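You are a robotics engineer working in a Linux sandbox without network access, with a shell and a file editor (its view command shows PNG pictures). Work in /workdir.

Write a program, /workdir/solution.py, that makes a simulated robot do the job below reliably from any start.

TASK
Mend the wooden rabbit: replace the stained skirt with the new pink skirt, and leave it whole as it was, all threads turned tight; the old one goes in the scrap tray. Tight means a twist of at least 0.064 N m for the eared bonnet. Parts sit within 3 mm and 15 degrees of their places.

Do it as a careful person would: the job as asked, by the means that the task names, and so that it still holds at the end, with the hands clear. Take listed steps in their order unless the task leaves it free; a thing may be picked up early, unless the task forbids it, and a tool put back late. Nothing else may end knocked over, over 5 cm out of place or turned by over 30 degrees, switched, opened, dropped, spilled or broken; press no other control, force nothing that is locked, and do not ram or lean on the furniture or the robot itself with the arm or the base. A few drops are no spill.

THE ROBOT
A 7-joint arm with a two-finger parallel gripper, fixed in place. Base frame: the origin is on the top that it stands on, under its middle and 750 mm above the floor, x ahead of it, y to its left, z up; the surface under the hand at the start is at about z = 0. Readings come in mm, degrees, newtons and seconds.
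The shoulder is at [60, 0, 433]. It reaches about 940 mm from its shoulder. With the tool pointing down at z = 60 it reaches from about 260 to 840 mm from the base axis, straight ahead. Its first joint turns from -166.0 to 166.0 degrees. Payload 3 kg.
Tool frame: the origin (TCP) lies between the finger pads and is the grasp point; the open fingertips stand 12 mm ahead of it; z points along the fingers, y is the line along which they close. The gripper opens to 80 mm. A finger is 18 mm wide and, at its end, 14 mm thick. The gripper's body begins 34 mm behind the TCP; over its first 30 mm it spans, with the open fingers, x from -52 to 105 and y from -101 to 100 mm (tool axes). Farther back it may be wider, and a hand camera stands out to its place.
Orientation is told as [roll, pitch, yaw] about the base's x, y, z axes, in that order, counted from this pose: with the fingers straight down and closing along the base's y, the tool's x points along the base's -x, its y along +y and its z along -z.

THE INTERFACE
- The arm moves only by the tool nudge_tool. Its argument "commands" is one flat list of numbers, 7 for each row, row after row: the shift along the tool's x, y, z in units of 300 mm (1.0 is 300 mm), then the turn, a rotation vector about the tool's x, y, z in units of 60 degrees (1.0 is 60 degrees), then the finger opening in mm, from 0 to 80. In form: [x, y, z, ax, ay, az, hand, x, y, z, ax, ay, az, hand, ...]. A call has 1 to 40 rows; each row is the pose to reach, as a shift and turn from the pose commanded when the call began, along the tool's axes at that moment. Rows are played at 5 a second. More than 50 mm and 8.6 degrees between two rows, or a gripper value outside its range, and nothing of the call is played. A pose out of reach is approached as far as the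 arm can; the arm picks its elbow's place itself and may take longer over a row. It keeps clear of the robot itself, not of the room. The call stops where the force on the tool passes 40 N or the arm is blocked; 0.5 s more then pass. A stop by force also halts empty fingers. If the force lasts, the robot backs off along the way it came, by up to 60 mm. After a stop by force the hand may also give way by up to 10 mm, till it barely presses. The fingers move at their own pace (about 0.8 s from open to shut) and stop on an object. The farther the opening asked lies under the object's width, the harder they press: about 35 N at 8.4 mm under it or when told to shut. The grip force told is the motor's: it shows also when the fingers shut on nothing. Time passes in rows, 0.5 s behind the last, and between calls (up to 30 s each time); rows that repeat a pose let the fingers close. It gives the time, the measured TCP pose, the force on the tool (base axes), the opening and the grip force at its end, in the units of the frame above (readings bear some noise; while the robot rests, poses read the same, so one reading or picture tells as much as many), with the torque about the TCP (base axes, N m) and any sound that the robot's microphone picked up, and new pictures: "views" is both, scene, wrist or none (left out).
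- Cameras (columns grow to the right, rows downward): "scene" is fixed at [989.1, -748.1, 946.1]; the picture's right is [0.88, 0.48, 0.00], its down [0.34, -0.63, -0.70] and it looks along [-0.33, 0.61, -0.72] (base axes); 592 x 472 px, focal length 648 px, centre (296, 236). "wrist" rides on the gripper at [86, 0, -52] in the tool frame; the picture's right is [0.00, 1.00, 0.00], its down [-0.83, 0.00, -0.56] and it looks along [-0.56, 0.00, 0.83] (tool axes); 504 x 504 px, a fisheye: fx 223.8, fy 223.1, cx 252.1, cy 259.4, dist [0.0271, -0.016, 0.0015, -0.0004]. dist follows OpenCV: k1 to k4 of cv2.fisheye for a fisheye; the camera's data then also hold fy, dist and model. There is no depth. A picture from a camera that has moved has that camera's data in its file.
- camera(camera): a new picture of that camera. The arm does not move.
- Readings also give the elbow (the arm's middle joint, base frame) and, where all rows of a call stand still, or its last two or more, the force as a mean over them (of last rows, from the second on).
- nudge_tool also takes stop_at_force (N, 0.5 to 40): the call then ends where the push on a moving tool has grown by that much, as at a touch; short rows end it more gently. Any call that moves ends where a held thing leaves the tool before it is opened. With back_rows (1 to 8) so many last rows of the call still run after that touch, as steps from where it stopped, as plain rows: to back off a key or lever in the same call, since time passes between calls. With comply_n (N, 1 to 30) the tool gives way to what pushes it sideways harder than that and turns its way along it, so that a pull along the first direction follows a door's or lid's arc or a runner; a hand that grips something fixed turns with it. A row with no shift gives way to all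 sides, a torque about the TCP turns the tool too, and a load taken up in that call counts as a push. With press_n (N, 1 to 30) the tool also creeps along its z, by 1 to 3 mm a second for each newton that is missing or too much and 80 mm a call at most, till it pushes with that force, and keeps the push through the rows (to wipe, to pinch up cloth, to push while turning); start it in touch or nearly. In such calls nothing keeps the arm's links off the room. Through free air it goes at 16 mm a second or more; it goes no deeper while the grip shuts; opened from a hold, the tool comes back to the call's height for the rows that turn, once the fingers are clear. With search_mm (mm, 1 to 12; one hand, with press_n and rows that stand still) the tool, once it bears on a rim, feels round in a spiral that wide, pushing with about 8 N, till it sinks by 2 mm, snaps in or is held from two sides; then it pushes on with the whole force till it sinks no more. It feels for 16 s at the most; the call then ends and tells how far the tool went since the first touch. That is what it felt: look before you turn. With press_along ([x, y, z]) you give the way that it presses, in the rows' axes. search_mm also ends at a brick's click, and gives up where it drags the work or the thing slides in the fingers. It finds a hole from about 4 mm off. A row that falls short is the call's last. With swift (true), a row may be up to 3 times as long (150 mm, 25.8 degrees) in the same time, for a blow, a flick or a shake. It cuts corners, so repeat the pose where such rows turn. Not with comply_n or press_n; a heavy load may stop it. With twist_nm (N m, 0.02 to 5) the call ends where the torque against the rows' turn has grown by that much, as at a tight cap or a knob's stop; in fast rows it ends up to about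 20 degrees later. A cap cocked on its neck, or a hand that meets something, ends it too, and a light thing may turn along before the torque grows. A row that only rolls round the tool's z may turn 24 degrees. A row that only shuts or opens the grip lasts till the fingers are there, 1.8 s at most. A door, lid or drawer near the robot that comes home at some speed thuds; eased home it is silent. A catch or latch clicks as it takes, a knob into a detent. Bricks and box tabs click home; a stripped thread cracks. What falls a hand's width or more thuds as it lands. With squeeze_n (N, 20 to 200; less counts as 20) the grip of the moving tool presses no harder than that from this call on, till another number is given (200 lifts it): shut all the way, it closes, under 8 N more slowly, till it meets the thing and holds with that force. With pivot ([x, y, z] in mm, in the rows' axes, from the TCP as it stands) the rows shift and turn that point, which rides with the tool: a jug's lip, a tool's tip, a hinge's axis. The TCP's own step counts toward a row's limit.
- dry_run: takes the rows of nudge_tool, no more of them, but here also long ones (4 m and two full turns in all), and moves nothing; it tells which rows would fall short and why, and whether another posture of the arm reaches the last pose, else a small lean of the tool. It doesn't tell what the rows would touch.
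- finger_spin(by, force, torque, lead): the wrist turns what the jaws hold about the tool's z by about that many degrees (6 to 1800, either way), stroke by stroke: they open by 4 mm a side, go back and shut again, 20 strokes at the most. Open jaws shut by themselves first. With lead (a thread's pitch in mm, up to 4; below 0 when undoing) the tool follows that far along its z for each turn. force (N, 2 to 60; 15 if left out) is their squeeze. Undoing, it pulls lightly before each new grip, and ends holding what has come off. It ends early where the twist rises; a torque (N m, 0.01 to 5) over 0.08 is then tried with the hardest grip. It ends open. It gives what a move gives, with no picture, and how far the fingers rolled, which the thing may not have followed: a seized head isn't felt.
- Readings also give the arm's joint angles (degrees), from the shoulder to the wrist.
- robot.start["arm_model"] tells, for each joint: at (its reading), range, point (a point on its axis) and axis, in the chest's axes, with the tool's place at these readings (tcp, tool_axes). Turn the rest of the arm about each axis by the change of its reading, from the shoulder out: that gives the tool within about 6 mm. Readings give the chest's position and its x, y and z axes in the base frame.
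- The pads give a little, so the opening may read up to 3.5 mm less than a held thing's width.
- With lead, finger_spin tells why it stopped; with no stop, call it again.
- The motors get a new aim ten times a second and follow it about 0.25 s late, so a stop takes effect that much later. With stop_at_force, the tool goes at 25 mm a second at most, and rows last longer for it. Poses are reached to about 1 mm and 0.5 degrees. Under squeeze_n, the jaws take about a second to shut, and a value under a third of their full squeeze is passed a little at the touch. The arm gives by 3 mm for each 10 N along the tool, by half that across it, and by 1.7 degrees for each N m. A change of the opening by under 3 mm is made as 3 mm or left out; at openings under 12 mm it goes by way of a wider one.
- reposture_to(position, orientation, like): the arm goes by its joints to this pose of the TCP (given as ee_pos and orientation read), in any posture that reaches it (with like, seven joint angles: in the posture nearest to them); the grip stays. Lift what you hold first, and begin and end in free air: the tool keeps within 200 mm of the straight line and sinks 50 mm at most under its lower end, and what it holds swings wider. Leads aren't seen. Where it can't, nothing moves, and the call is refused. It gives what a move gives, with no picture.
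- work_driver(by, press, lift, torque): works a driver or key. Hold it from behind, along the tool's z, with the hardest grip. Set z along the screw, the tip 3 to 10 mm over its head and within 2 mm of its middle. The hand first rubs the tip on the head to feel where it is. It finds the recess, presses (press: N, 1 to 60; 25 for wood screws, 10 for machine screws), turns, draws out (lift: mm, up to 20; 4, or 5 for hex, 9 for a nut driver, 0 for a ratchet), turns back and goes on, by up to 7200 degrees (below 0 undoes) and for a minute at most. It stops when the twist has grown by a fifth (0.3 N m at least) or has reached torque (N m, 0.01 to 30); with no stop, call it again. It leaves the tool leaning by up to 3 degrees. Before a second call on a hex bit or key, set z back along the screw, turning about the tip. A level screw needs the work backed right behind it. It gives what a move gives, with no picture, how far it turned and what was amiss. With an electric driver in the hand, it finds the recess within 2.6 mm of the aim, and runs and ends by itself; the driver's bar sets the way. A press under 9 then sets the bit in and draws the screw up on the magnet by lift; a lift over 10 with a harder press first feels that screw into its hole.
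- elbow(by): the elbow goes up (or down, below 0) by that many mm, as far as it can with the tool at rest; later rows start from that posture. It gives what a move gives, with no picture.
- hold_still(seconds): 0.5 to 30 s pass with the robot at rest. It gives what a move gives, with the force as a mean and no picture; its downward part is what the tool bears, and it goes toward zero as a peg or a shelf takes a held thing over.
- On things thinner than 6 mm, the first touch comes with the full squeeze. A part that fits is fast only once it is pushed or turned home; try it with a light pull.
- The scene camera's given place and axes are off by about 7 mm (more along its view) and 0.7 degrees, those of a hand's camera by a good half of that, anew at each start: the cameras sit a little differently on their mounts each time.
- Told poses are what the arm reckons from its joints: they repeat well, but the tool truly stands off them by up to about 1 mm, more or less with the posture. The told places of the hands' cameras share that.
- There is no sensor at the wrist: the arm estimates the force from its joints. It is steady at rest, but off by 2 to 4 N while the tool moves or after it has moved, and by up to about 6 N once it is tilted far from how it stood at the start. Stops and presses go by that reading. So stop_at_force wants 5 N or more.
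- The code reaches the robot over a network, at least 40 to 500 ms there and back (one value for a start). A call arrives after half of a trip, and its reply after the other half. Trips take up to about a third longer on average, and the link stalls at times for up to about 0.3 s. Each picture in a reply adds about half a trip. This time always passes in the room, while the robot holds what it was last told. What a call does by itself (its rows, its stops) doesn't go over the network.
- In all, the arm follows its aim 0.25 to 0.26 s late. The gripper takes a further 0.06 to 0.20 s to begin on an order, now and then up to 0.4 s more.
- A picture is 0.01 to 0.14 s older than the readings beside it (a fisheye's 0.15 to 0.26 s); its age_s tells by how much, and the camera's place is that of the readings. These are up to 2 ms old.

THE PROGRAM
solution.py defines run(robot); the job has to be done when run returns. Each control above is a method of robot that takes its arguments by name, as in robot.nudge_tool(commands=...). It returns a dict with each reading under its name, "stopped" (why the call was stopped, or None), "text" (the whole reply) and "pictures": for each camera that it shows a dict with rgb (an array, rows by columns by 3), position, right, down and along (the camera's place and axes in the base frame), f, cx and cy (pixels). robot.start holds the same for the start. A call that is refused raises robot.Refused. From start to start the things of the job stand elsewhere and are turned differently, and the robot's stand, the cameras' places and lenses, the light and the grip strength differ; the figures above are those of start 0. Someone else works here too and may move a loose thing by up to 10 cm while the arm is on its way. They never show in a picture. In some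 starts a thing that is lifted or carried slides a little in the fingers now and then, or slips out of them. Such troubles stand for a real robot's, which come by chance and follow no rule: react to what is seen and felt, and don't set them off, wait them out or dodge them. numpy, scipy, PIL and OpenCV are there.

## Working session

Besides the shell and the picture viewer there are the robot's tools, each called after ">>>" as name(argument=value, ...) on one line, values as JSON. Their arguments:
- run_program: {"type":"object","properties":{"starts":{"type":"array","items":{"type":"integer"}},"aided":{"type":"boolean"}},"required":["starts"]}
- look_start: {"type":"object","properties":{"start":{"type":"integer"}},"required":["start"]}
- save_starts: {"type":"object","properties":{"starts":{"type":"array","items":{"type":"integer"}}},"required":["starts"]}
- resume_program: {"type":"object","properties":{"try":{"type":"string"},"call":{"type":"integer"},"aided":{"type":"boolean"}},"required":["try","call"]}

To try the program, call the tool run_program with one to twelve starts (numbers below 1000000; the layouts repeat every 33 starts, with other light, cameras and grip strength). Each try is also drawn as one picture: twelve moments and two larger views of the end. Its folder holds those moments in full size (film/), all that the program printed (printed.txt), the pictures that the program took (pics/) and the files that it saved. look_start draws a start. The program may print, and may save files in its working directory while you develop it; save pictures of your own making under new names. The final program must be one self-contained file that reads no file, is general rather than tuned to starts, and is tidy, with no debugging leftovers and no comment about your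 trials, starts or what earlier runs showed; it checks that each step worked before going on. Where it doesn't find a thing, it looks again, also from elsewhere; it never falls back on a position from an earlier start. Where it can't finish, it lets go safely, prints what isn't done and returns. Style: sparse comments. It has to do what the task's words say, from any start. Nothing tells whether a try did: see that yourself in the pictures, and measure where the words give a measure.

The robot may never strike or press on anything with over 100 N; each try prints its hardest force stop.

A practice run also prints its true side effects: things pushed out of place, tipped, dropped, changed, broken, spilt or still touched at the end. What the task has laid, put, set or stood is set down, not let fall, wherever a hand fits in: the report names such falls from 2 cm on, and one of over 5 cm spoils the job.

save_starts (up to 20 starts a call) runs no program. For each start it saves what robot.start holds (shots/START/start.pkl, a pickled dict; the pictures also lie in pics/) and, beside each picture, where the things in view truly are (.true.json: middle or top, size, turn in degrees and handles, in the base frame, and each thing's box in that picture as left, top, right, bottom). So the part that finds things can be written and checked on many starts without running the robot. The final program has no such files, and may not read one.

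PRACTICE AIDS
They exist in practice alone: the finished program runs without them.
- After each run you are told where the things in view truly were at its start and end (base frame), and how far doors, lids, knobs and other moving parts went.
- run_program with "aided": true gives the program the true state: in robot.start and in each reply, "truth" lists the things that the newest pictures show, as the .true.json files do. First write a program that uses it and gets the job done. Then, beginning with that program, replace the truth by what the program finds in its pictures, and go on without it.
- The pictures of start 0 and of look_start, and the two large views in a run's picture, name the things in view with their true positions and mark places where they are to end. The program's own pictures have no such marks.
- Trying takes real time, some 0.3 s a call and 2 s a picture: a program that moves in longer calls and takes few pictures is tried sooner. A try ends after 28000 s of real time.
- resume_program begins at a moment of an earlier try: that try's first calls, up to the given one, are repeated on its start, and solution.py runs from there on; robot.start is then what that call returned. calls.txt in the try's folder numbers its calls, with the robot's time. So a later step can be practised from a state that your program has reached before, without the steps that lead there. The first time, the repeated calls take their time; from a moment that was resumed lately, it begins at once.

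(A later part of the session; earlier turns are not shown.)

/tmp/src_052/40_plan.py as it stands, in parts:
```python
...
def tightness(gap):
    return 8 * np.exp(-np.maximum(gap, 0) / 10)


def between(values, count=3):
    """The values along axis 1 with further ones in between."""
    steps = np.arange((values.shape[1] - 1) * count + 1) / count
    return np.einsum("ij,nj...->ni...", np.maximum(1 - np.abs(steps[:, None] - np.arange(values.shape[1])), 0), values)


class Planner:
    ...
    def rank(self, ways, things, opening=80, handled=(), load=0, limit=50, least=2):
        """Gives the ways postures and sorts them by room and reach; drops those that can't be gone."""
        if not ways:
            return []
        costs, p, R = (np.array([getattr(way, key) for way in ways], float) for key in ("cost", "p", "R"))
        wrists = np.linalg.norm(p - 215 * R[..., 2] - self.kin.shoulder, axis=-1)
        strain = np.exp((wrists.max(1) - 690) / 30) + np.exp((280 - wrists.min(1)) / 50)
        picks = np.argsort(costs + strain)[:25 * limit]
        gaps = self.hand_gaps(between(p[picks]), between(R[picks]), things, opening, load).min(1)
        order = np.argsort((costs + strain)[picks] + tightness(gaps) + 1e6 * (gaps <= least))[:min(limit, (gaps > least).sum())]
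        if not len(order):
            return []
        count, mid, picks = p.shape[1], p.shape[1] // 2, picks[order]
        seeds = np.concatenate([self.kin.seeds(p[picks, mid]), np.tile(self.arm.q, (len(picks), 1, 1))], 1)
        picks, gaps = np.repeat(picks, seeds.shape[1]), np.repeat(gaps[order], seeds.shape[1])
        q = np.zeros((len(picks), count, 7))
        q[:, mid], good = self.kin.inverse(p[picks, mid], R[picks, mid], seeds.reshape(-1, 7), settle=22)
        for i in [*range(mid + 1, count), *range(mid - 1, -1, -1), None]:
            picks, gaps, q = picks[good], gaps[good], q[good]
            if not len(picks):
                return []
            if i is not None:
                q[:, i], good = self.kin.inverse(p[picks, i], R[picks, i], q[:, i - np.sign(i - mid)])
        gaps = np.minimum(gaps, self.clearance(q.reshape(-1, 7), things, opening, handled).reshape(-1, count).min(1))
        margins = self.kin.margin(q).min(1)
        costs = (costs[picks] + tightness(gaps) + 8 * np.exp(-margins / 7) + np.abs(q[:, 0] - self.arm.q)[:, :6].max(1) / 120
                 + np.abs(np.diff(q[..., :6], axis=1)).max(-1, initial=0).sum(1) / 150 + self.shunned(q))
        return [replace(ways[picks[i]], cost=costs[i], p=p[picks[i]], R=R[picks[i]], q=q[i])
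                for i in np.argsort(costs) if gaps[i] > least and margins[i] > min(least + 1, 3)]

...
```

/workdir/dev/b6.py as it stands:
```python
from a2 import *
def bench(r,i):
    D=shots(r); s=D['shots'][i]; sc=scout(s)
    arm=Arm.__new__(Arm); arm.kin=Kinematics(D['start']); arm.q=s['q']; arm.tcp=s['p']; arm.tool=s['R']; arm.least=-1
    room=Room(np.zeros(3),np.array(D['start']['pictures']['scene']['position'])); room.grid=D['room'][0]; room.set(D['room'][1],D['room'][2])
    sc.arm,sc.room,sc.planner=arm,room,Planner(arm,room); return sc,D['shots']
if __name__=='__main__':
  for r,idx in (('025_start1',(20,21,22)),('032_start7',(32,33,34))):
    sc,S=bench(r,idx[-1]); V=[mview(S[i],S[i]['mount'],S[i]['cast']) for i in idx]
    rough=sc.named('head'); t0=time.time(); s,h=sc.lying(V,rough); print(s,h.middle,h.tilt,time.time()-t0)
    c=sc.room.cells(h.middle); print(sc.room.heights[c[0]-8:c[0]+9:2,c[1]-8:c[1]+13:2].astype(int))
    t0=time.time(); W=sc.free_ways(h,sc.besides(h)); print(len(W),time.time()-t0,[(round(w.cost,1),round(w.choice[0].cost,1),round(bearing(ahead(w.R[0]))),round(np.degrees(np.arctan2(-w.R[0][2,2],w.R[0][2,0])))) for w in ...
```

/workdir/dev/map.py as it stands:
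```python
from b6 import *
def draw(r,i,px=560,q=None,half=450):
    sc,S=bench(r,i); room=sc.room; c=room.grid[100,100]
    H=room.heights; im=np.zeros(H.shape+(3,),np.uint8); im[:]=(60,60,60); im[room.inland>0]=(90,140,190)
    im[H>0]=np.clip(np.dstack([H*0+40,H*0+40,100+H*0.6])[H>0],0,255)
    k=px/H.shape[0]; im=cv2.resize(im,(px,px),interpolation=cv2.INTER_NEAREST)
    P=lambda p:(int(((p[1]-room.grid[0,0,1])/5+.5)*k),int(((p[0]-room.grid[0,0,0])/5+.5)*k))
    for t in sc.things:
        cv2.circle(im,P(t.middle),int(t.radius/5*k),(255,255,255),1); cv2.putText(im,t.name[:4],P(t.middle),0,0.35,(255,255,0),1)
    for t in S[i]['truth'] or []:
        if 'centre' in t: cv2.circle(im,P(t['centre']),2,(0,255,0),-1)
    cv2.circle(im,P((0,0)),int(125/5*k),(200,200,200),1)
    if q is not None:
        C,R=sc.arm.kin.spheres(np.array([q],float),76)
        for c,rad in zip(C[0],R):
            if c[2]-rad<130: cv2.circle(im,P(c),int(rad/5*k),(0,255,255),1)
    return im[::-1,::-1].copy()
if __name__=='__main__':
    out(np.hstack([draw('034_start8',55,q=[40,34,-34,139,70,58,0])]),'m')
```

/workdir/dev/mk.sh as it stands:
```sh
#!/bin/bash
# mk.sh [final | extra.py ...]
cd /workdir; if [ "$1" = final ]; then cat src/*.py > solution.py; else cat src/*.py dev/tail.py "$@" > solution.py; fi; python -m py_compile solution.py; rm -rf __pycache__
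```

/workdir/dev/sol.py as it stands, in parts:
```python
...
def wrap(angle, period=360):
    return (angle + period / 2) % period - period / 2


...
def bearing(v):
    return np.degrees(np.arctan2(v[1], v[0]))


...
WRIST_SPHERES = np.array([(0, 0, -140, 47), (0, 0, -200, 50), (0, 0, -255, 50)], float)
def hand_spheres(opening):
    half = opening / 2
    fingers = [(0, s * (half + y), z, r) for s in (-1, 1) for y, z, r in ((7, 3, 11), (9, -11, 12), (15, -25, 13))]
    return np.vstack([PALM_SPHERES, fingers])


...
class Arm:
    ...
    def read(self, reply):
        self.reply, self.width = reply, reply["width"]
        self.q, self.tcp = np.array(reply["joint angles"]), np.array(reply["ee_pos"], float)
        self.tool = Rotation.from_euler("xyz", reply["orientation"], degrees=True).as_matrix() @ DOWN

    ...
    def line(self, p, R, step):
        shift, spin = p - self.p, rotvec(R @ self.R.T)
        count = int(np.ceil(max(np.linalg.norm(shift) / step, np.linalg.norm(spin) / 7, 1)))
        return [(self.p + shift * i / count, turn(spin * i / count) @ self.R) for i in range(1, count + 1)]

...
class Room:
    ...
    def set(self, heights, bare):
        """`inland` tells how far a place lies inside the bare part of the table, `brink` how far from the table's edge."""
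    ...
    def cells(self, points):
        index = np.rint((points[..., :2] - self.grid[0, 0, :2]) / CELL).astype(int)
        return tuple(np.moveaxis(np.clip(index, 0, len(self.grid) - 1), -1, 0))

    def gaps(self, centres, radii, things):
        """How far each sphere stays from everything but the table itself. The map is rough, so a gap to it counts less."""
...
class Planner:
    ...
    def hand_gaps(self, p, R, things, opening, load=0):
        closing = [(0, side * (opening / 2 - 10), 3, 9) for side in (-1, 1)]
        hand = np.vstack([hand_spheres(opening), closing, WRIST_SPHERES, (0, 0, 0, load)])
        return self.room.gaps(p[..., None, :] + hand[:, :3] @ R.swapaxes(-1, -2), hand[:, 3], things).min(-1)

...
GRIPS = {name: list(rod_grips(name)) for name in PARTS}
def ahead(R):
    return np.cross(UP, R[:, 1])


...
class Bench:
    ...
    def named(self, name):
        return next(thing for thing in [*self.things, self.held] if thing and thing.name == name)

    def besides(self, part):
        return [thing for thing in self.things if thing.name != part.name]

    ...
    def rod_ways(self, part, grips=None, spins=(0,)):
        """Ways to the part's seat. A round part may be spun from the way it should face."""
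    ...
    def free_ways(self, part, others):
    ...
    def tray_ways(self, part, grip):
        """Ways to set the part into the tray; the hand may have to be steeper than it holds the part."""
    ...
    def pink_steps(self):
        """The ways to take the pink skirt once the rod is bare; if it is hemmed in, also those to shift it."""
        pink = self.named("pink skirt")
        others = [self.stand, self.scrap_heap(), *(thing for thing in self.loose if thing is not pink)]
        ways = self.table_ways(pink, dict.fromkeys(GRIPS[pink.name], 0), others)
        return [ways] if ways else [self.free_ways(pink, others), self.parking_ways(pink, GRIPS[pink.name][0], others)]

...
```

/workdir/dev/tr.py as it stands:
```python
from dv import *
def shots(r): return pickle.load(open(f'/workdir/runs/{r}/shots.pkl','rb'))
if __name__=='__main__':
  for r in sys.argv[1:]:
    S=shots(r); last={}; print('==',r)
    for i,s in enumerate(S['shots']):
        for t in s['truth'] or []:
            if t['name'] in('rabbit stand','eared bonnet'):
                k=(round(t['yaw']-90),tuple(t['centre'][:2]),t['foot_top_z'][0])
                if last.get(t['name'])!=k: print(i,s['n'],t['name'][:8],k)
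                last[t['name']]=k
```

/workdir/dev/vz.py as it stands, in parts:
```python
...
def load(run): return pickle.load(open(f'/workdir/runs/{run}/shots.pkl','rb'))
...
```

View /workdir/view/m.png

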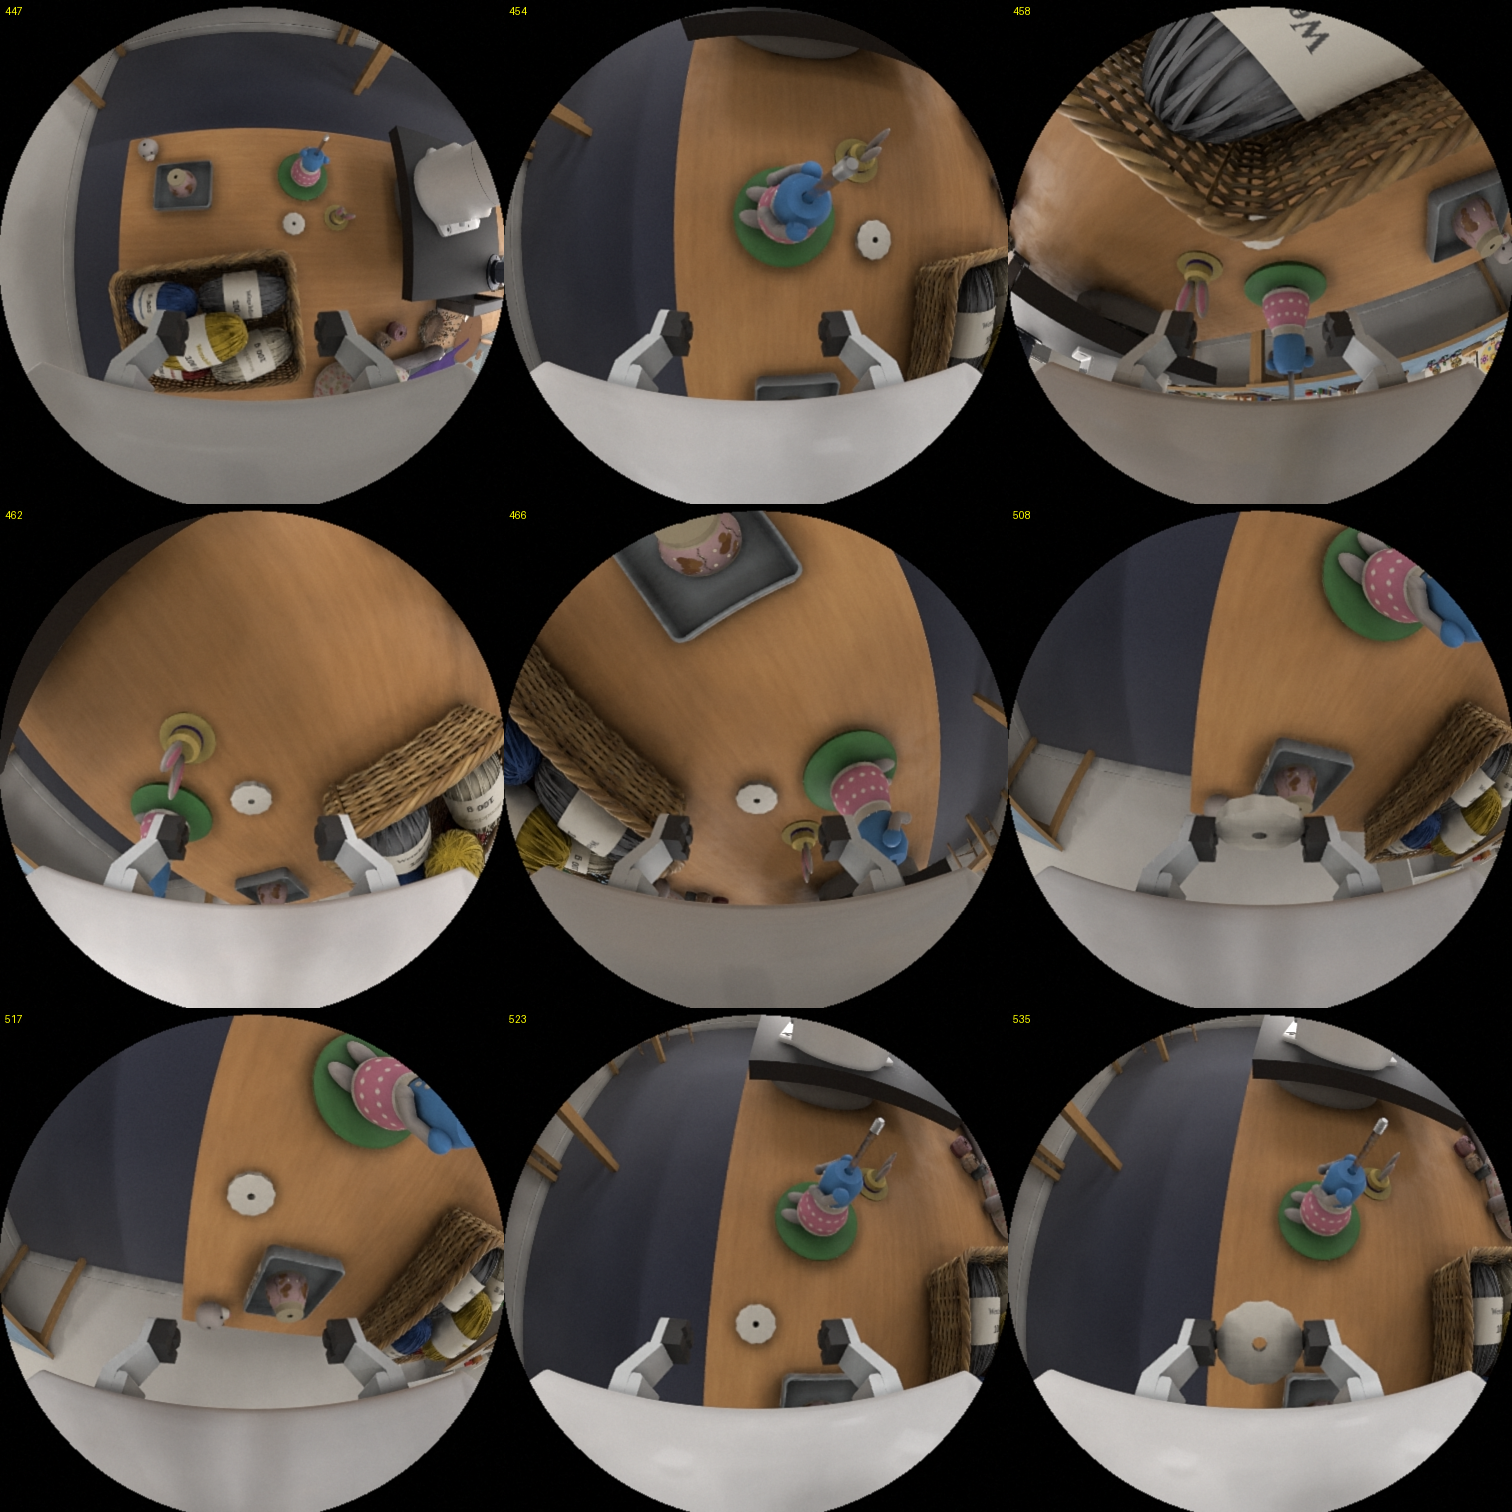

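```bash
cd /workdir/dev; python - <<'E'
from map import *
import json
r='053_start206'
sc,S=bench(r,12)
room=sc.room
seen={}
for s in S:
    for t in s['truth'] or []:
        if t['name'] not in seen and 'centre' in t and ('yarn' in t['name'] or 'basket' in t['name'] or 'wool' in t['name']): seen[t['name']]=t; print(t['name'],t['centre'],t.get('size'),t.get('yaw'),t.get('foot_top_z'))
for i in (450,454,458,462,466):
    c=json.load(open(f'../runs/052_start206/pics/{i}_wrist.json'))
    right,down,along=(np.array(c[k]) for k in('right','down','along'))
    Rc=np.array([[0,1,0],[-0.83,0,-0.56],[-0.56,0,0.83]]); Rw=np.array([right,down,along])
    R=Rw.T@Rc; tcp=np.array(c['position'])-R@np.array([86,0,-52])
    print(i,'cam',c['position'],tcp.round(),'z',R[:,2].round(2))
    hand=np.vstack([hand_spheres(70),WRIST_SPHERES])
    C=tcp+hand[:,:3]@R.T
    g=room.gaps(C,hand[:,3],[]); 
    for k in np.argsort(g)[:3]: print('   gap',g[k].round(1),hand[k],C[k].round(), 'maph',room.heights[room.cells(C[k])])
E
sed -n 1,140p ../src/70_look.py
```

```text
ball of yarn [451.0, 202.0, 49.0] [155.0, 82.0, 78.0] -173.0 [5.0, 93.0]
wicker basket [520.0, 260.0, 43.0] [340.0, 245.0, 85.0] -172.0 [0.0, 85.0]
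450 cam [527.9, -27.5, 428.3] [552.  15. 340.] z [-0.25 -0.43 -0.87]
   gap 41.6 [-41.   0. -57.  17.] [584.  70. 369.] maph 0.0
   gap 44.6 [  0. -42.   3.  11.] [588.  -8. 338.] maph 0.0
   gap 46.3 [  0. -44. -11.  12.] [593.  -2. 350.] maph 0.0
454 cam [352.9, -58.9, 225.5] [402. -59. 138.] z [-0.49 -0.   -0.87]
   gap 60.6 [   0.    0. -200.   50.] [501. -58. 312.] maph 0.0
   gap 61.5 [   0.    0. -255.   50.] [528. -58. 360.] maph 0.0
   gap 64.2 [ -5.  82. -88.  27.] [450.  24. 212.] maph 0.0
458 cam [421.2, 188.8, 150.6] [373. 105. 123.] z [-0.13 -0.23 -0.97]
   gap 19.9 [ 93.   0. -63.  21.] [426. 197. 159.] maph 85.0
   gap 22.7 [  0. -42.   3.  11.] [336. 125. 120.] maph 0.0
   gap 27.4 [ 0. 42.  3. 11.] [409.  83. 120.] maph 0.0
462 cam [209.9, 154.0, 170.3] [285. 111. 119.] z [ 0. -0. -1.]
   gap 30.0 [ -5.  82. -88.  27.] [330. 180. 207.] maph 0.0
   gap 32.4 [  0.  82. -54.  24.] [325. 182. 173.] maph 0.0
   gap 33.4 [ 0. 42.  3. 11.] [306. 147. 116.] maph 0.0
466 cam [496.9, -11.4, 170.3] [422.  32. 118.] z [-0.  0. -1.]
   gap 33.6 [ -5. -82. -88.  27.] [459. 105. 207.] maph 0.0
   gap 33.6 [  0. -82. -54.  24.] [463. 103. 173.] maph 0.0
   gap 35.4 [  14.  -66. -116.   24.] [468.  82. 235.] maph 0.0


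# ---------------------------------------------------------------- keeping track of things

# Places for the hand camera to look from: how far beside the thing, and how high.
HIGH, LOW, BESIDE = ((120, 620), (300, 600)), ((110, 428), (240, 413)), ((180, 300),)
NEAR, CLOSE = ((130, 225), (170, 205)), ((135, 150), (165, 170))
GAZES = ((0, 90), (0, 105), (180, 55), (180, 40), (90, 60), (270, 60))
# How freely a fit may shift (mm) and turn (degrees) a thing.
UPRIGHT, NUDGED, TUMBLED = np.array([8, 8, 0, 0, 0, 10]), np.array([8, 8, 0, 0, 0, 3]), np.array([5, 5, 2, 10, 10, 10])
IN_HAND, ON_ROD = np.array([3, 0.5, 3, 0.7, 4, 5]), np.array([0.5, 0.5, 2, 0, 0, 10])


class Scout(Bench):
    def __init__(self, robot):
        self.robot, arm = robot, Arm(robot)
        super().__init__(arm, Room(np.zeros(3), np.array(robot.start["pictures"]["scene"]["position"])))
        self.first = View(robot.start["pictures"]["wrist"], arm.cast), arm.tcp, arm.tool
        self.lost, self.blind, self.missed_from, self.way = [], [], np.zeros(3), None

    def go(self, ways):
        """Takes the hand to the beginning of the best of the ways that it can get to."""
        for self.way in cheapest(ways)[:15]:
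            goal, load = self.way.q[0], 45 * bool(self.held)
            routes = (self.planner.route(goal, self.things, load, inland) for inland in (35, 0, -999)[0 if load else 2:])
            route = next(filter(None, routes), None)
            try:
                for q in route or ():
                    self.arm.reposture(q)
            except self.robot.Refused:
                continue
            if route:
                return self.way
        raise Trouble("the arm finds no clear way")

    def tour(self, centre, tiers, spread=330):
        """One view from each of the tiers, so that they show as much as can be of the place round the centre."""
        arm, (first, p, R) = self.arm, self.first
        ways = []
        for tier in set(tiers):
            for side, (reach, height), (spin, dip) in product(range(0, 360, 30), tier, GAZES):
                tool, lens = aim(side + spin, dip), at(centre, height) + reach * ray(side)
                ways.append(make_way((lens, tier), 0, [(lens - tool @ CAMERA, tool)]))
        ways = [way for way in ways if way.p[0, 2] > 90]
        ways = self.planner.rank(ways, self.things, load=45 * bool(self.held), limit=300, least=18)
        probes = (square(420, 60).reshape(-1, 1, 3) + np.outer((40, 150, 260), UP)).reshape(-1, 3) * spread / 330
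        need = np.exp(-(np.linalg.norm(probes[:, :2] + 0.3 * spread * unit(centre[:2]), axis=1) / spread) ** 2)
        probes += centre
        sights = [first.sample(first.open, (probes[None] - way.p[0]) @ way.R[0] @ R.T + p)[1][0]
                  * unit(way.choice[0] - probes)[:, 2] ** 2 for way in ways]
        taken, views = [], []

        def cost(way, sight, tier):
            novelty = min((np.linalg.norm(way.choice[0] - old.choice[0]) / min(200, 1.5 * spread)
                           + np.linalg.norm(rotvec(way.R[0] @ old.R[0].T)) / 90 for old in taken), default=0)
            travel = np.abs(way.q[0] - arm.q).max() / 150 + np.linalg.norm(way.q[0] - arm.q) / 400
            strain = 6 * np.exp(-arm.kin.margin(way.q[0]) / 7)
            line = np.linspace(centre + 25 * UP, way.choice[0], 30)[3:]
            hidden = (self.room.heights[self.room.cells(line)] > line[:, 2]).any() or slab_depth(line[0], line[-1] - line[0]) < 1
            return (9 * (way.choice[1] != tier) + 5 * hidden * (spread < 200) + self.planner.shunned(way.q) + travel + strain
                    - novelty - 6 * sight @ need / need.sum())

        for tier in tiers:
            for way, sight in zip(ways, sights):
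                way.cost = cost(way, sight, tier)
            taken.append(self.go(ways))
            need *= 1 - 0.6 * next(sight for way, sight in zip(ways, sights) if way is taken[-1])
            views.append(self.look())
        return views

    def scene(self):
        picture = self.robot.camera(camera="scene")["pictures"]["scene"]
        return View(picture, colour_cast(picture))

    def survey(self):
        """Finds the rabbit, the pink skirt and the tray, corrects the hand camera's mount and maps the rest."""
        rabbit = [Thing("stand", np.zeros(3))] + [Thing(name, PARTS[name].seat * UP) for name in ("stained skirt", *ORDER[1:])]
        pink, tray = Thing("pink skirt", np.zeros(3)), Thing("tray", np.zeros(3))
        views, mount = [self.first[0]], self.arm.mount
        for attempt in range(3):
            search([self.scene()], rabbit, np.zeros(3), 950)
            self.room = self.planner.room = Room(rabbit[0].p, self.room.lens)
            views += self.tour(rabbit[0].p, (HIGH,) * 4 + (LOW,) * 3)
            reach = 450 + 200 * attempt
            if search(views, rabbit, rabbit[0].p, reach - 300) > 0.24 and search(views, [pink], rabbit[0].p, reach, rabbit) > 0.24:
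                fit(views, [rabbit, [pink]], UPRIGHT, mount=mount, windows=(8, 5, 4, 3))
                if search(views, [tray], rabbit[0].p, reach, [*rabbit, pink]) > 0.4:
                    if fit(views, [rabbit, [pink], [tray]], UPRIGHT, mount=mount, windows=(4, 3, 2)).min() > 0.5:
                        self.stack, self.loose = rabbit, [pink, tray]
                        self.room.chart(views, [rabbit[0], pink, tray])
                        views += self.tour(at(rabbit[0].p, 70), (BESIDE,) * 3, 90)
                        fit(views, [rabbit, [pink], [tray]], UPRIGHT, mount=mount, windows=(5, 3, 2, 2))
                        return
            views, mount[:] = [], 0
        raise Trouble("the rabbit, the pink skirt and the tray were not all found")

    def track(self):
        if self.held:
            self.held.R = self.arm.tool @ self.grip.R.T
            self.held.p = self.arm.tcp - self.held.R @ self.grip.p

    def look(self):
        view = self.arm.look()
        self.track()
        return view

    def hiders(self, group):
        names = [thing.name for thing in group]
        return [thing for thing in [*self.things, self.held] if thing and thing.name not in names]

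    def match(self, views, group, play, windows=(8, 5, 3, 2), frame=np.eye(3)):
        """Fits copies of the group to the views. Gives them with a score from 0 to 2, by outline and by colour."""
        trial, others = [thing.copy() for thing in group], self.hiders(group)
        outline = fit(views, [trial], play, others, windows=windows, frame=frame)[0]
        colour = resemblance(views, trial, others)[0]
        return (outline + colour) * (outline > 0.5 and colour > 0.15), trial

    @staticmethod
    def adopt(group, trial):
        for thing, new in zip(group, trial):
            thing.p, thing.R = new.p, new.R

    def shows(self, view, group):
        sketch = Sketch(view, group, self.hiders(group), size=50)
        return (sketch.mine & sketch.open).sum() > 0.25 * sketch.whole

    def lose(self, thing):
        self.lost = [other for other in self.lost if other is not thing] + [thing]

    def locate(self, group, views=None, slack=10):
        """Measures the group's place unless it is hidden; it counts as lost if it isn't about where it was.

        If it was missed from here before and then found in the same place, something unknown hides it."""
        views = [view for view in views or [self.look()] if self.shows(view, group)]
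        if not views:
            return
        score, trial = self.match(views, group, NUDGED, (10, 6, 3, 2))
        if score and np.linalg.norm(trial[0].p - group[0].p) <= slack:
            self.adopt(group, trial)
        elif len(views) > 1 or not any(np.linalg.norm(group[0].p - p) < 4 and np.linalg.norm(views[0].origin - lens) < 40
```

```bash
cd /workdir/dev; python - <<'E'
from map import *
import glob,os
for r in sorted(glob.glob('../runs/05[13]_start*'))+sorted(glob.glob('../runs/048_start*')):
    r=os.path.basename(r)
    try: S=shots(r)['shots']
    except Exception as e: continue
    seq=[]
    for s in S:
        T={t['name']:t for t in s['truth'] or []}
        if 'rabbit stand' in T and 'wooden rabbit head' in T and T['wooden rabbit head']['centre'][2]>130 and abs(T['wooden rabbit head']['centre'][2]-140)<3 and T['wooden rabbit head']['tilt']<3:
            v=(round(wrap(T['wooden rabbit head']['yaw']-T['rabbit stand']['yaw'])), round(wrap(T['blue bodice']['yaw']-T['rabbit stand']['yaw'])) if 'blue bodice' in T else None)
            if v[1] is not None and (not seq or seq[-1]!=v): seq.append(v)
    print(r,seq[:12])
E
```

```text
051_start128 [(0, 0), (-2, -1), (-2, 0)]
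051_start130 [(0, 0), (0, 1), (0, 0), (1, 1)]
051_start131 [(0, 0)]
051_start132 [(0, 0), (0, -1), (1, 0)]
051_start133 [(0, 0), (-1, -1), (-3, -2)]
051_start134 [(0, 0), (1, 0), (0, 0)]
051_start140 [(0, 0), (-1, -1), (0, 0), (-1, -1), (2, 1), (5, 4), (5, 3), (5, 4), (6, 4), (5, 4), (6, 5)]
051_start142 [(0, 0), (-1, -1)]
051_start147 [(0, 0), (0, -1)]
051_start162 [(0, 0), (1, -1)]
053_start203 [(0, 0), (0, -1), (-1, -1), (-1, 0)]
053_start206 [(0, 0), (1, 2), (2, 3)]
053_start209 [(0, 0), (-2, 0), (-1, 0)]
053_start210 [(0, 0)]
053_start211 [(0, 0)]
053_start212 [(0, 0), (1, 1), (0, 0)]
053_start213 [(0, 0), (-1, -1)]
053_start214 [(0, 0), (-1, 0), (-2, -1), (-1, 0)]
053_start215 [(0, 0), (-2, -1), (-8, 0), (-7, 1), (-8, 1)]
048_start118 [(0, 0), (-1, 0), (0, 1)]
048_start119 [(0, 0), (-1, -1), (-2, -1), (-1, -1)]
048_start120 [(0, 0), (3, 0), (4, 1)]
048_start121 [(0, 0), (-1, 0), (-1, -1), (-1, 0), (49, 49)]
048_start122 [(0, 0), (1, 1), (-1, 1)]
048_start123 [(0, 0), (-1, 0)]
048_start124 [(0, 0), (0, -1), (0, 0)]
048_start125 [(0, 0), (-2, -1), (-1, -1)]
048_start126 [(0, 0), (-1, -1), (-2, 0)]
048_start127 [(0, 0), (-1, 0), (0, 0)]
```

```bash
cd /workdir; cp -r src /tmp/src_053; cat dev/a2.py | head -30; cat > /tmp/ev.py <<'E'
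import sys; sys.path.insert(0,'/workdir/dev')
from map import *
import glob,os
done=set()
for r in sorted(glob.glob('/workdir/runs/0[45]*_start*'))[::-1]:
    r=os.path.basename(r); lay=int(r.split('start')[1])%33
    if lay in done: continue
    try: sc,S=bench(r,13)
    except Exception as e: continue
    if len(sc.stack)<6: continue
    done.add(lay); line=[]
    def info(W,op):
        if not W: return 'none'
        w=W[0]; return '%4.1f/%2.0f'%(w.cost,min(99,sc.planner.hand_gaps(w.p,w.R,[],op).min()))
    line.append('pink '+info(sc.pink_steps()[0],76))
    for name in ('stained skirt','bodice','collar'):
        line.append(name[:4]+' '+info(sc.rod_ways(sc.named(name)),76))
    line.append('tray '+info(sc.tray_ways(sc.named('stained skirt'),GRIPS['stained skirt'][0]),64))
    print('%2d'%lay,'  '.join(line),flush=True)
E
cd dev; time python /tmp/ev.py 2>&1 | sort -n > /tmp/ev_a.txt; cat /tmp/ev_a.txt
```

```text
from tr import *
from types import SimpleNamespace as NS
D=shots('025_start1'); S=D['shots']
def th(t):
    x=Thing(t[0],t[1]); x.R=t[2]; return x
def scout(s):
    sc=Scout.__new__(Scout); sc.stack=[th(t) for t in s['stack']]; sc.loose=[th(t) for t in s['loose']]
    sc.arm=NS(tcp=s['p'],tool=s['R'],width=s['width']); sc.held=s['held'] and th(s['held']); sc.grip=s['grip'] and Grip(*s['grip'])
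    if sc.held:
        sc.held.R=s['R']@sc.grip.R.T; sc.held.p=s['p']-sc.held.R@sc.grip.p
    return sc
if __name__=='__main__':
  for i in [178,183,184,185,186,187,188,189,190,191]+[i for i,s in enumerate(S) if s['held'] and s['held'][0]=='stained skirt']:
    s=S[i]; sc=scout(s); v=mview(s,s['mount'],s['cast']); p0=sc.held.p.copy(); t0=time.time()
    r=sc.check_grip(v); t=[t for t in s['truth'] if NAMES.get(t['name'])==sc.held.name][0]
    sk=Sketch(v,sc.stack,sc.hiders(sc.stack),size=50)
    print(i,sc.held.name,r,'moved',sc.held.p-p0,'err',sc.held.middle-t['centre'],'tilt %.0f/%.0f'%(sc.held.tilt,t['tilt']),'%.1fs'%(time.time()-t0),'stand shown %.2f'%((sk.mine&sk.open).sum()/max(Sketch(v,sc.stack,size=50).mine.sum(),1)))
                             ~~~~~~~~~~~~~^^
    line.append('pink '+info(sc.pink_steps()[0],76))
    pink = self.named("pink skirt")
    return next(thing for thing in [*self.things, self.held] if thing and thing.name == name)
  File "/tmp/ev.py", line 15, in <module>
  File "/workdir/dev/sol.py", line 1188, in named
  File "/workdir/dev/sol.py", line 1327, in pink_steps
StopIteration
Traceback (most recent call last):
real	0m1.643s
user	0m1.373s
sys	0m0.440s
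```

```bash
cd /workdir/dev; grep -n "sol" *.py | grep -v "^sol.py" | head -5; sed -i 's/if len(sc.stack)<6: continue/if len(sc.stack)<6 or len(sc.loose)<2: continue/; s/bench(r,13)/bench(r,12)/' /tmp/ev.py; time python /tmp/ev.py 2>&1 | sort -n > /tmp/ev_a.txt; cat /tmp/ev_a.txt | head -40
```

```text
b4.py:17:        A=np.c_[n[ok],np.ones(ok.sum())]; x=np.linalg.solve(A.T@A+np.diag([1,1,0]),A.T@off[ok])
collect.py:20:    def solve(p,R,floor):
collect.py:31:        q=solve(p,R,floor)
lib.py:3:open('/workdir/dev/sol.py','w').write(_src)
lib.py:5:from sol import *
 0 pink  1.5/43  stai  4.9/ 8  bodi  1.7/20  coll  2.5/35  tray  3.4/24
 1 pink  0.9/48  stai  2.2/25  bodi  4.0/51  coll  2.7/61  tray  3.3/42
 2 pink  2.4/34  stai  1.7/31  bodi  4.4/48  coll  2.4/43  tray  3.6/32
 3 pink  1.1/31  stai  2.9/19  bodi  2.9/24  coll  2.5/35  tray  3.5/25
 4 pink  0.9/41  stai  3.5/25  bodi  3.6/37  coll  2.5/32  tray  3.6/26
 5 pink  0.9/36  stai  3.1/24  bodi  3.9/50  coll  2.7/57  tray  3.6/24
 6 pink  1.0/39  stai  3.7/32  bodi  4.6/30  coll  2.4/33  tray  3.6/20
 7 pink  8.7/13  stai  4.9/63  bodi  2.6/54  coll  2.8/63  tray  3.8/37
 8 pink  4.6/ 9  stai  2.4/40  bodi  3.3/34  coll  3.5/24  tray  4.7/22
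 9 pink  0.9/57  stai  3.0/34  bodi  1.7/34  coll  2.6/46  tray  3.6/22
10 pink  9.5/14  stai  3.6/14  bodi  3.7/21  coll  3.5/18  tray  5.0/13
11 pink  3.2/55  stai  2.7/40  bodi  4.3/55  coll  3.5/42  tray  7.1/ 7
12 pink  1.6/23  stai  2.1/59  bodi  4.1/64  coll  2.8/69  tray  3.6/23
13 pink  1.6/40  stai  3.5/59  bodi  1.9/23  coll  2.5/35  tray  3.6/47
14 pink  2.8/13  stai  1.2/46  bodi  4.2/56  coll  2.5/74  tray  3.2/40
15 pink none  stai  4.7/90  bodi  4.9/48  coll  2.8/58  tray  3.1/21
16 pink  3.0/52  stai  3.3/22  bodi  2.8/46  coll  2.5/31  tray  3.6/20
17 pink  1.4/34  stai  2.8/14  bodi  1.5/26  coll  2.5/39  tray  3.4/27
18 pink  5.4/33  stai  3.1/38  bodi  3.1/49  coll  2.6/28  tray  3.5/23
19 pink  1.2/28  stai  2.6/41  bodi  3.6/37  coll  2.6/46  tray  3.4/31
20 pink  1.0/42  stai  4.4/18  bodi  3.1/21  coll  2.5/35  tray  3.4/72
21 pink  1.3/43  stai  1.9/31  bodi  1.6/30  coll  2.5/53  tray  3.5/28
22 pink none  stai  1.5/38  bodi  2.5/45  coll  2.5/61  tray  3.4/25
23 pink  0.8/37  stai  2.0/25  bodi  2.9/28  coll  2.4/35  tray  3.9/20
24 pink  0.7/47  stai  3.2/13  bodi  2.7/45  coll  2.5/58  tray  3.9/23
25 pink  0.7/38  stai  2.0/63  bodi  3.3/59  coll  2.6/66  tray  3.7/29
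26 pink  0.8/45  stai  1.8/29  bodi  3.0/33  coll  2.5/47  tray  3.5/24
27 pink  1.8/19  stai  1.6/31  bodi  2.0/26  coll  2.5/51  tray  3.4/24
28 pink  0.7/40  stai  1.9/29  bodi  4.6/35  coll  2.5/46  tray  3.5/24
29 pink  1.1/39  stai  6.0/ 5  bodi  2.8/34  coll  2.6/46  tray  3.5/24
30 pink  2.9/22  stai  3.0/54  bodi  6.5/62  coll  4.6/71  tray  3.6/59
31 pink  5.3/32  stai  1.6/35  bodi  2.8/66  coll  2.6/75  tray  3.7/32
32 pink  0.9/35  stai  2.6/24  bodi  2.2/50  coll  2.7/59  tray  3.6/22
real	0m46.174s
user	0m43.186s
sys	0m1.748s
```

```bash
cd /workdir; python - <<'E'
p='src/40_plan.py'; s=open(p).read()
old="""        gaps = self.hand_gaps(between(p[picks]), between(R[picks]), things, opening, load).min(1)
"""
new="""        costs[picks] += 2 * tightness(2.5 * self.hand_gaps(p[picks], R[picks], [], opening).min(1))  # clutter is known least
"""+old
assert old in s; open(p,'w').write(s.replace(old,new))
E
cd dev; python /tmp/ev.py 2>&1 | sort -n > /tmp/ev_b.txt; diff /tmp/ev_a.txt /tmp/ev_b.txt | grep '^>' | head -30
python - <<'E'
from map import *
r='053_start206'
S=shots(r)['shots']
i=[k for k,s in enumerate(S) if len(s['stack'])==3 and s['stack'][1][0]=='pink skirt' and not s['held']][0]
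sc,S=bench(r,i)
for t in sc.things: print(t.name,t.p.round())
c=sc.named('collar'); c.p=np.array([352.,69,0]); b=sc.named('bonnet'); b.p=np.array([285.,57,0])
for w in sc.free_ways(c,sc.besides(c))[:4]: print(round(w.cost,1),round(w.choice[0].cost,1),round(bearing(ahead(w.R[0]))),round(np.degrees(np.arctan2(-w.R[0][2,2],w.R[0][2,0]))),sc.planner.hand_gaps(w.p,w.R,[],76).min().round(1),sc.planner.hand_gaps(w.p,w.R,sc.besides(c),76).min().round(1))
E
```

```text
>  0 pink  1.5/43  stai  5.3/43  bodi  1.8/20  coll  2.5/35  tray  3.5/24
>  3 pink  1.1/31  stai  3.1/28  bodi  3.0/24  coll  2.5/35  tray  3.5/25
>  6 pink  1.0/39  stai  3.7/32  bodi  4.6/30  coll  2.5/33  tray  3.7/20
>  7 pink  9.3/13  stai  4.9/63  bodi  2.6/54  coll  2.8/63  tray  3.8/37
>  8 pink  5.3/14  stai  2.4/40  bodi  3.3/34  coll  3.6/24  tray  4.7/22
>  9 pink  0.9/57  stai  3.0/34  bodi  1.7/34  coll  2.6/46  tray  3.7/22
> 10 pink  9.9/14  stai  3.8/19  bodi  3.8/21  coll  3.5/29  tray  5.6/13
> 11 pink  3.2/55  stai  2.7/40  bodi  4.3/55  coll  3.5/42  tray  9.3/ 9
> 12 pink  1.7/23  stai  2.1/59  bodi  4.1/64  coll  2.8/69  tray  3.7/23
> 13 pink  1.6/40  stai  3.5/59  bodi  2.0/23  coll  2.5/35  tray  3.6/47
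> 14 pink  3.5/13  stai  1.2/46  bodi  4.2/56  coll  2.5/74  tray  3.2/40
> 15 pink none  stai  4.7/90  bodi  4.9/48  coll  2.8/58  tray  3.2/21
> 16 pink  3.0/52  stai  3.4/22  bodi  2.8/46  coll  2.6/31  tray  3.7/20
> 17 pink  1.4/34  stai  3.0/23  bodi  1.6/26  coll  2.5/39  tray  3.4/27
> 18 pink  5.4/33  stai  3.1/38  bodi  3.1/49  coll  2.6/28  tray  3.6/23
> 20 pink  1.0/42  stai  4.5/36  bodi  3.2/21  coll  2.5/35  tray  3.4/72
> 22 pink none  stai  1.6/38  bodi  2.5/45  coll  2.5/61  tray  3.5/25
> 23 pink  0.8/37  stai  2.0/31  bodi  3.0/28  coll  2.4/35  tray  4.0/20
> 24 pink  0.7/47  stai  3.9/13  bodi  2.7/45  coll  2.5/58  tray  4.0/23
> 27 pink  2.0/19  stai  1.6/31  bodi  2.0/26  coll  2.5/51  tray  3.5/24
> 29 pink  1.1/39  stai  8.9/52  bodi  2.8/34  coll  2.6/46  tray  3.5/24
> 30 pink  3.0/22  stai  3.0/54  bodi  6.5/62  coll  4.6/71  tray  3.6/59
> 31 pink  5.3/32  stai  1.6/35  bodi  2.8/66  coll  2.6/75  tray  3.8/32
> 32 pink  0.9/35  stai  2.7/24  bodi  2.2/50  coll  2.7/59  tray  3.7/22
stand [332. -29.   0.]
pink skirt [332. -29.  22.]
bodice [332. -29.  72.]
tray [575.  -9.   0.]
bonnet [683. -94.   0.]
head [243.  55.   0.]
collar [423.  35.   0.]
stained skirt [577. -13.   4.]
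12.8 1.3 -136 90 8.4 6.6
12.8 1.3 -136 90 8.4 6.6
12.8 1.3 -136 90 8.4 6.6
13.0 1.3 -136 90 8.4 6.6
```

```bash
cd /workdir; dev/mk.sh final; grep -n "truth\|pickle\|open(" solution.py | head; wc -l solution.py
```

```text
2044 solution.py
```

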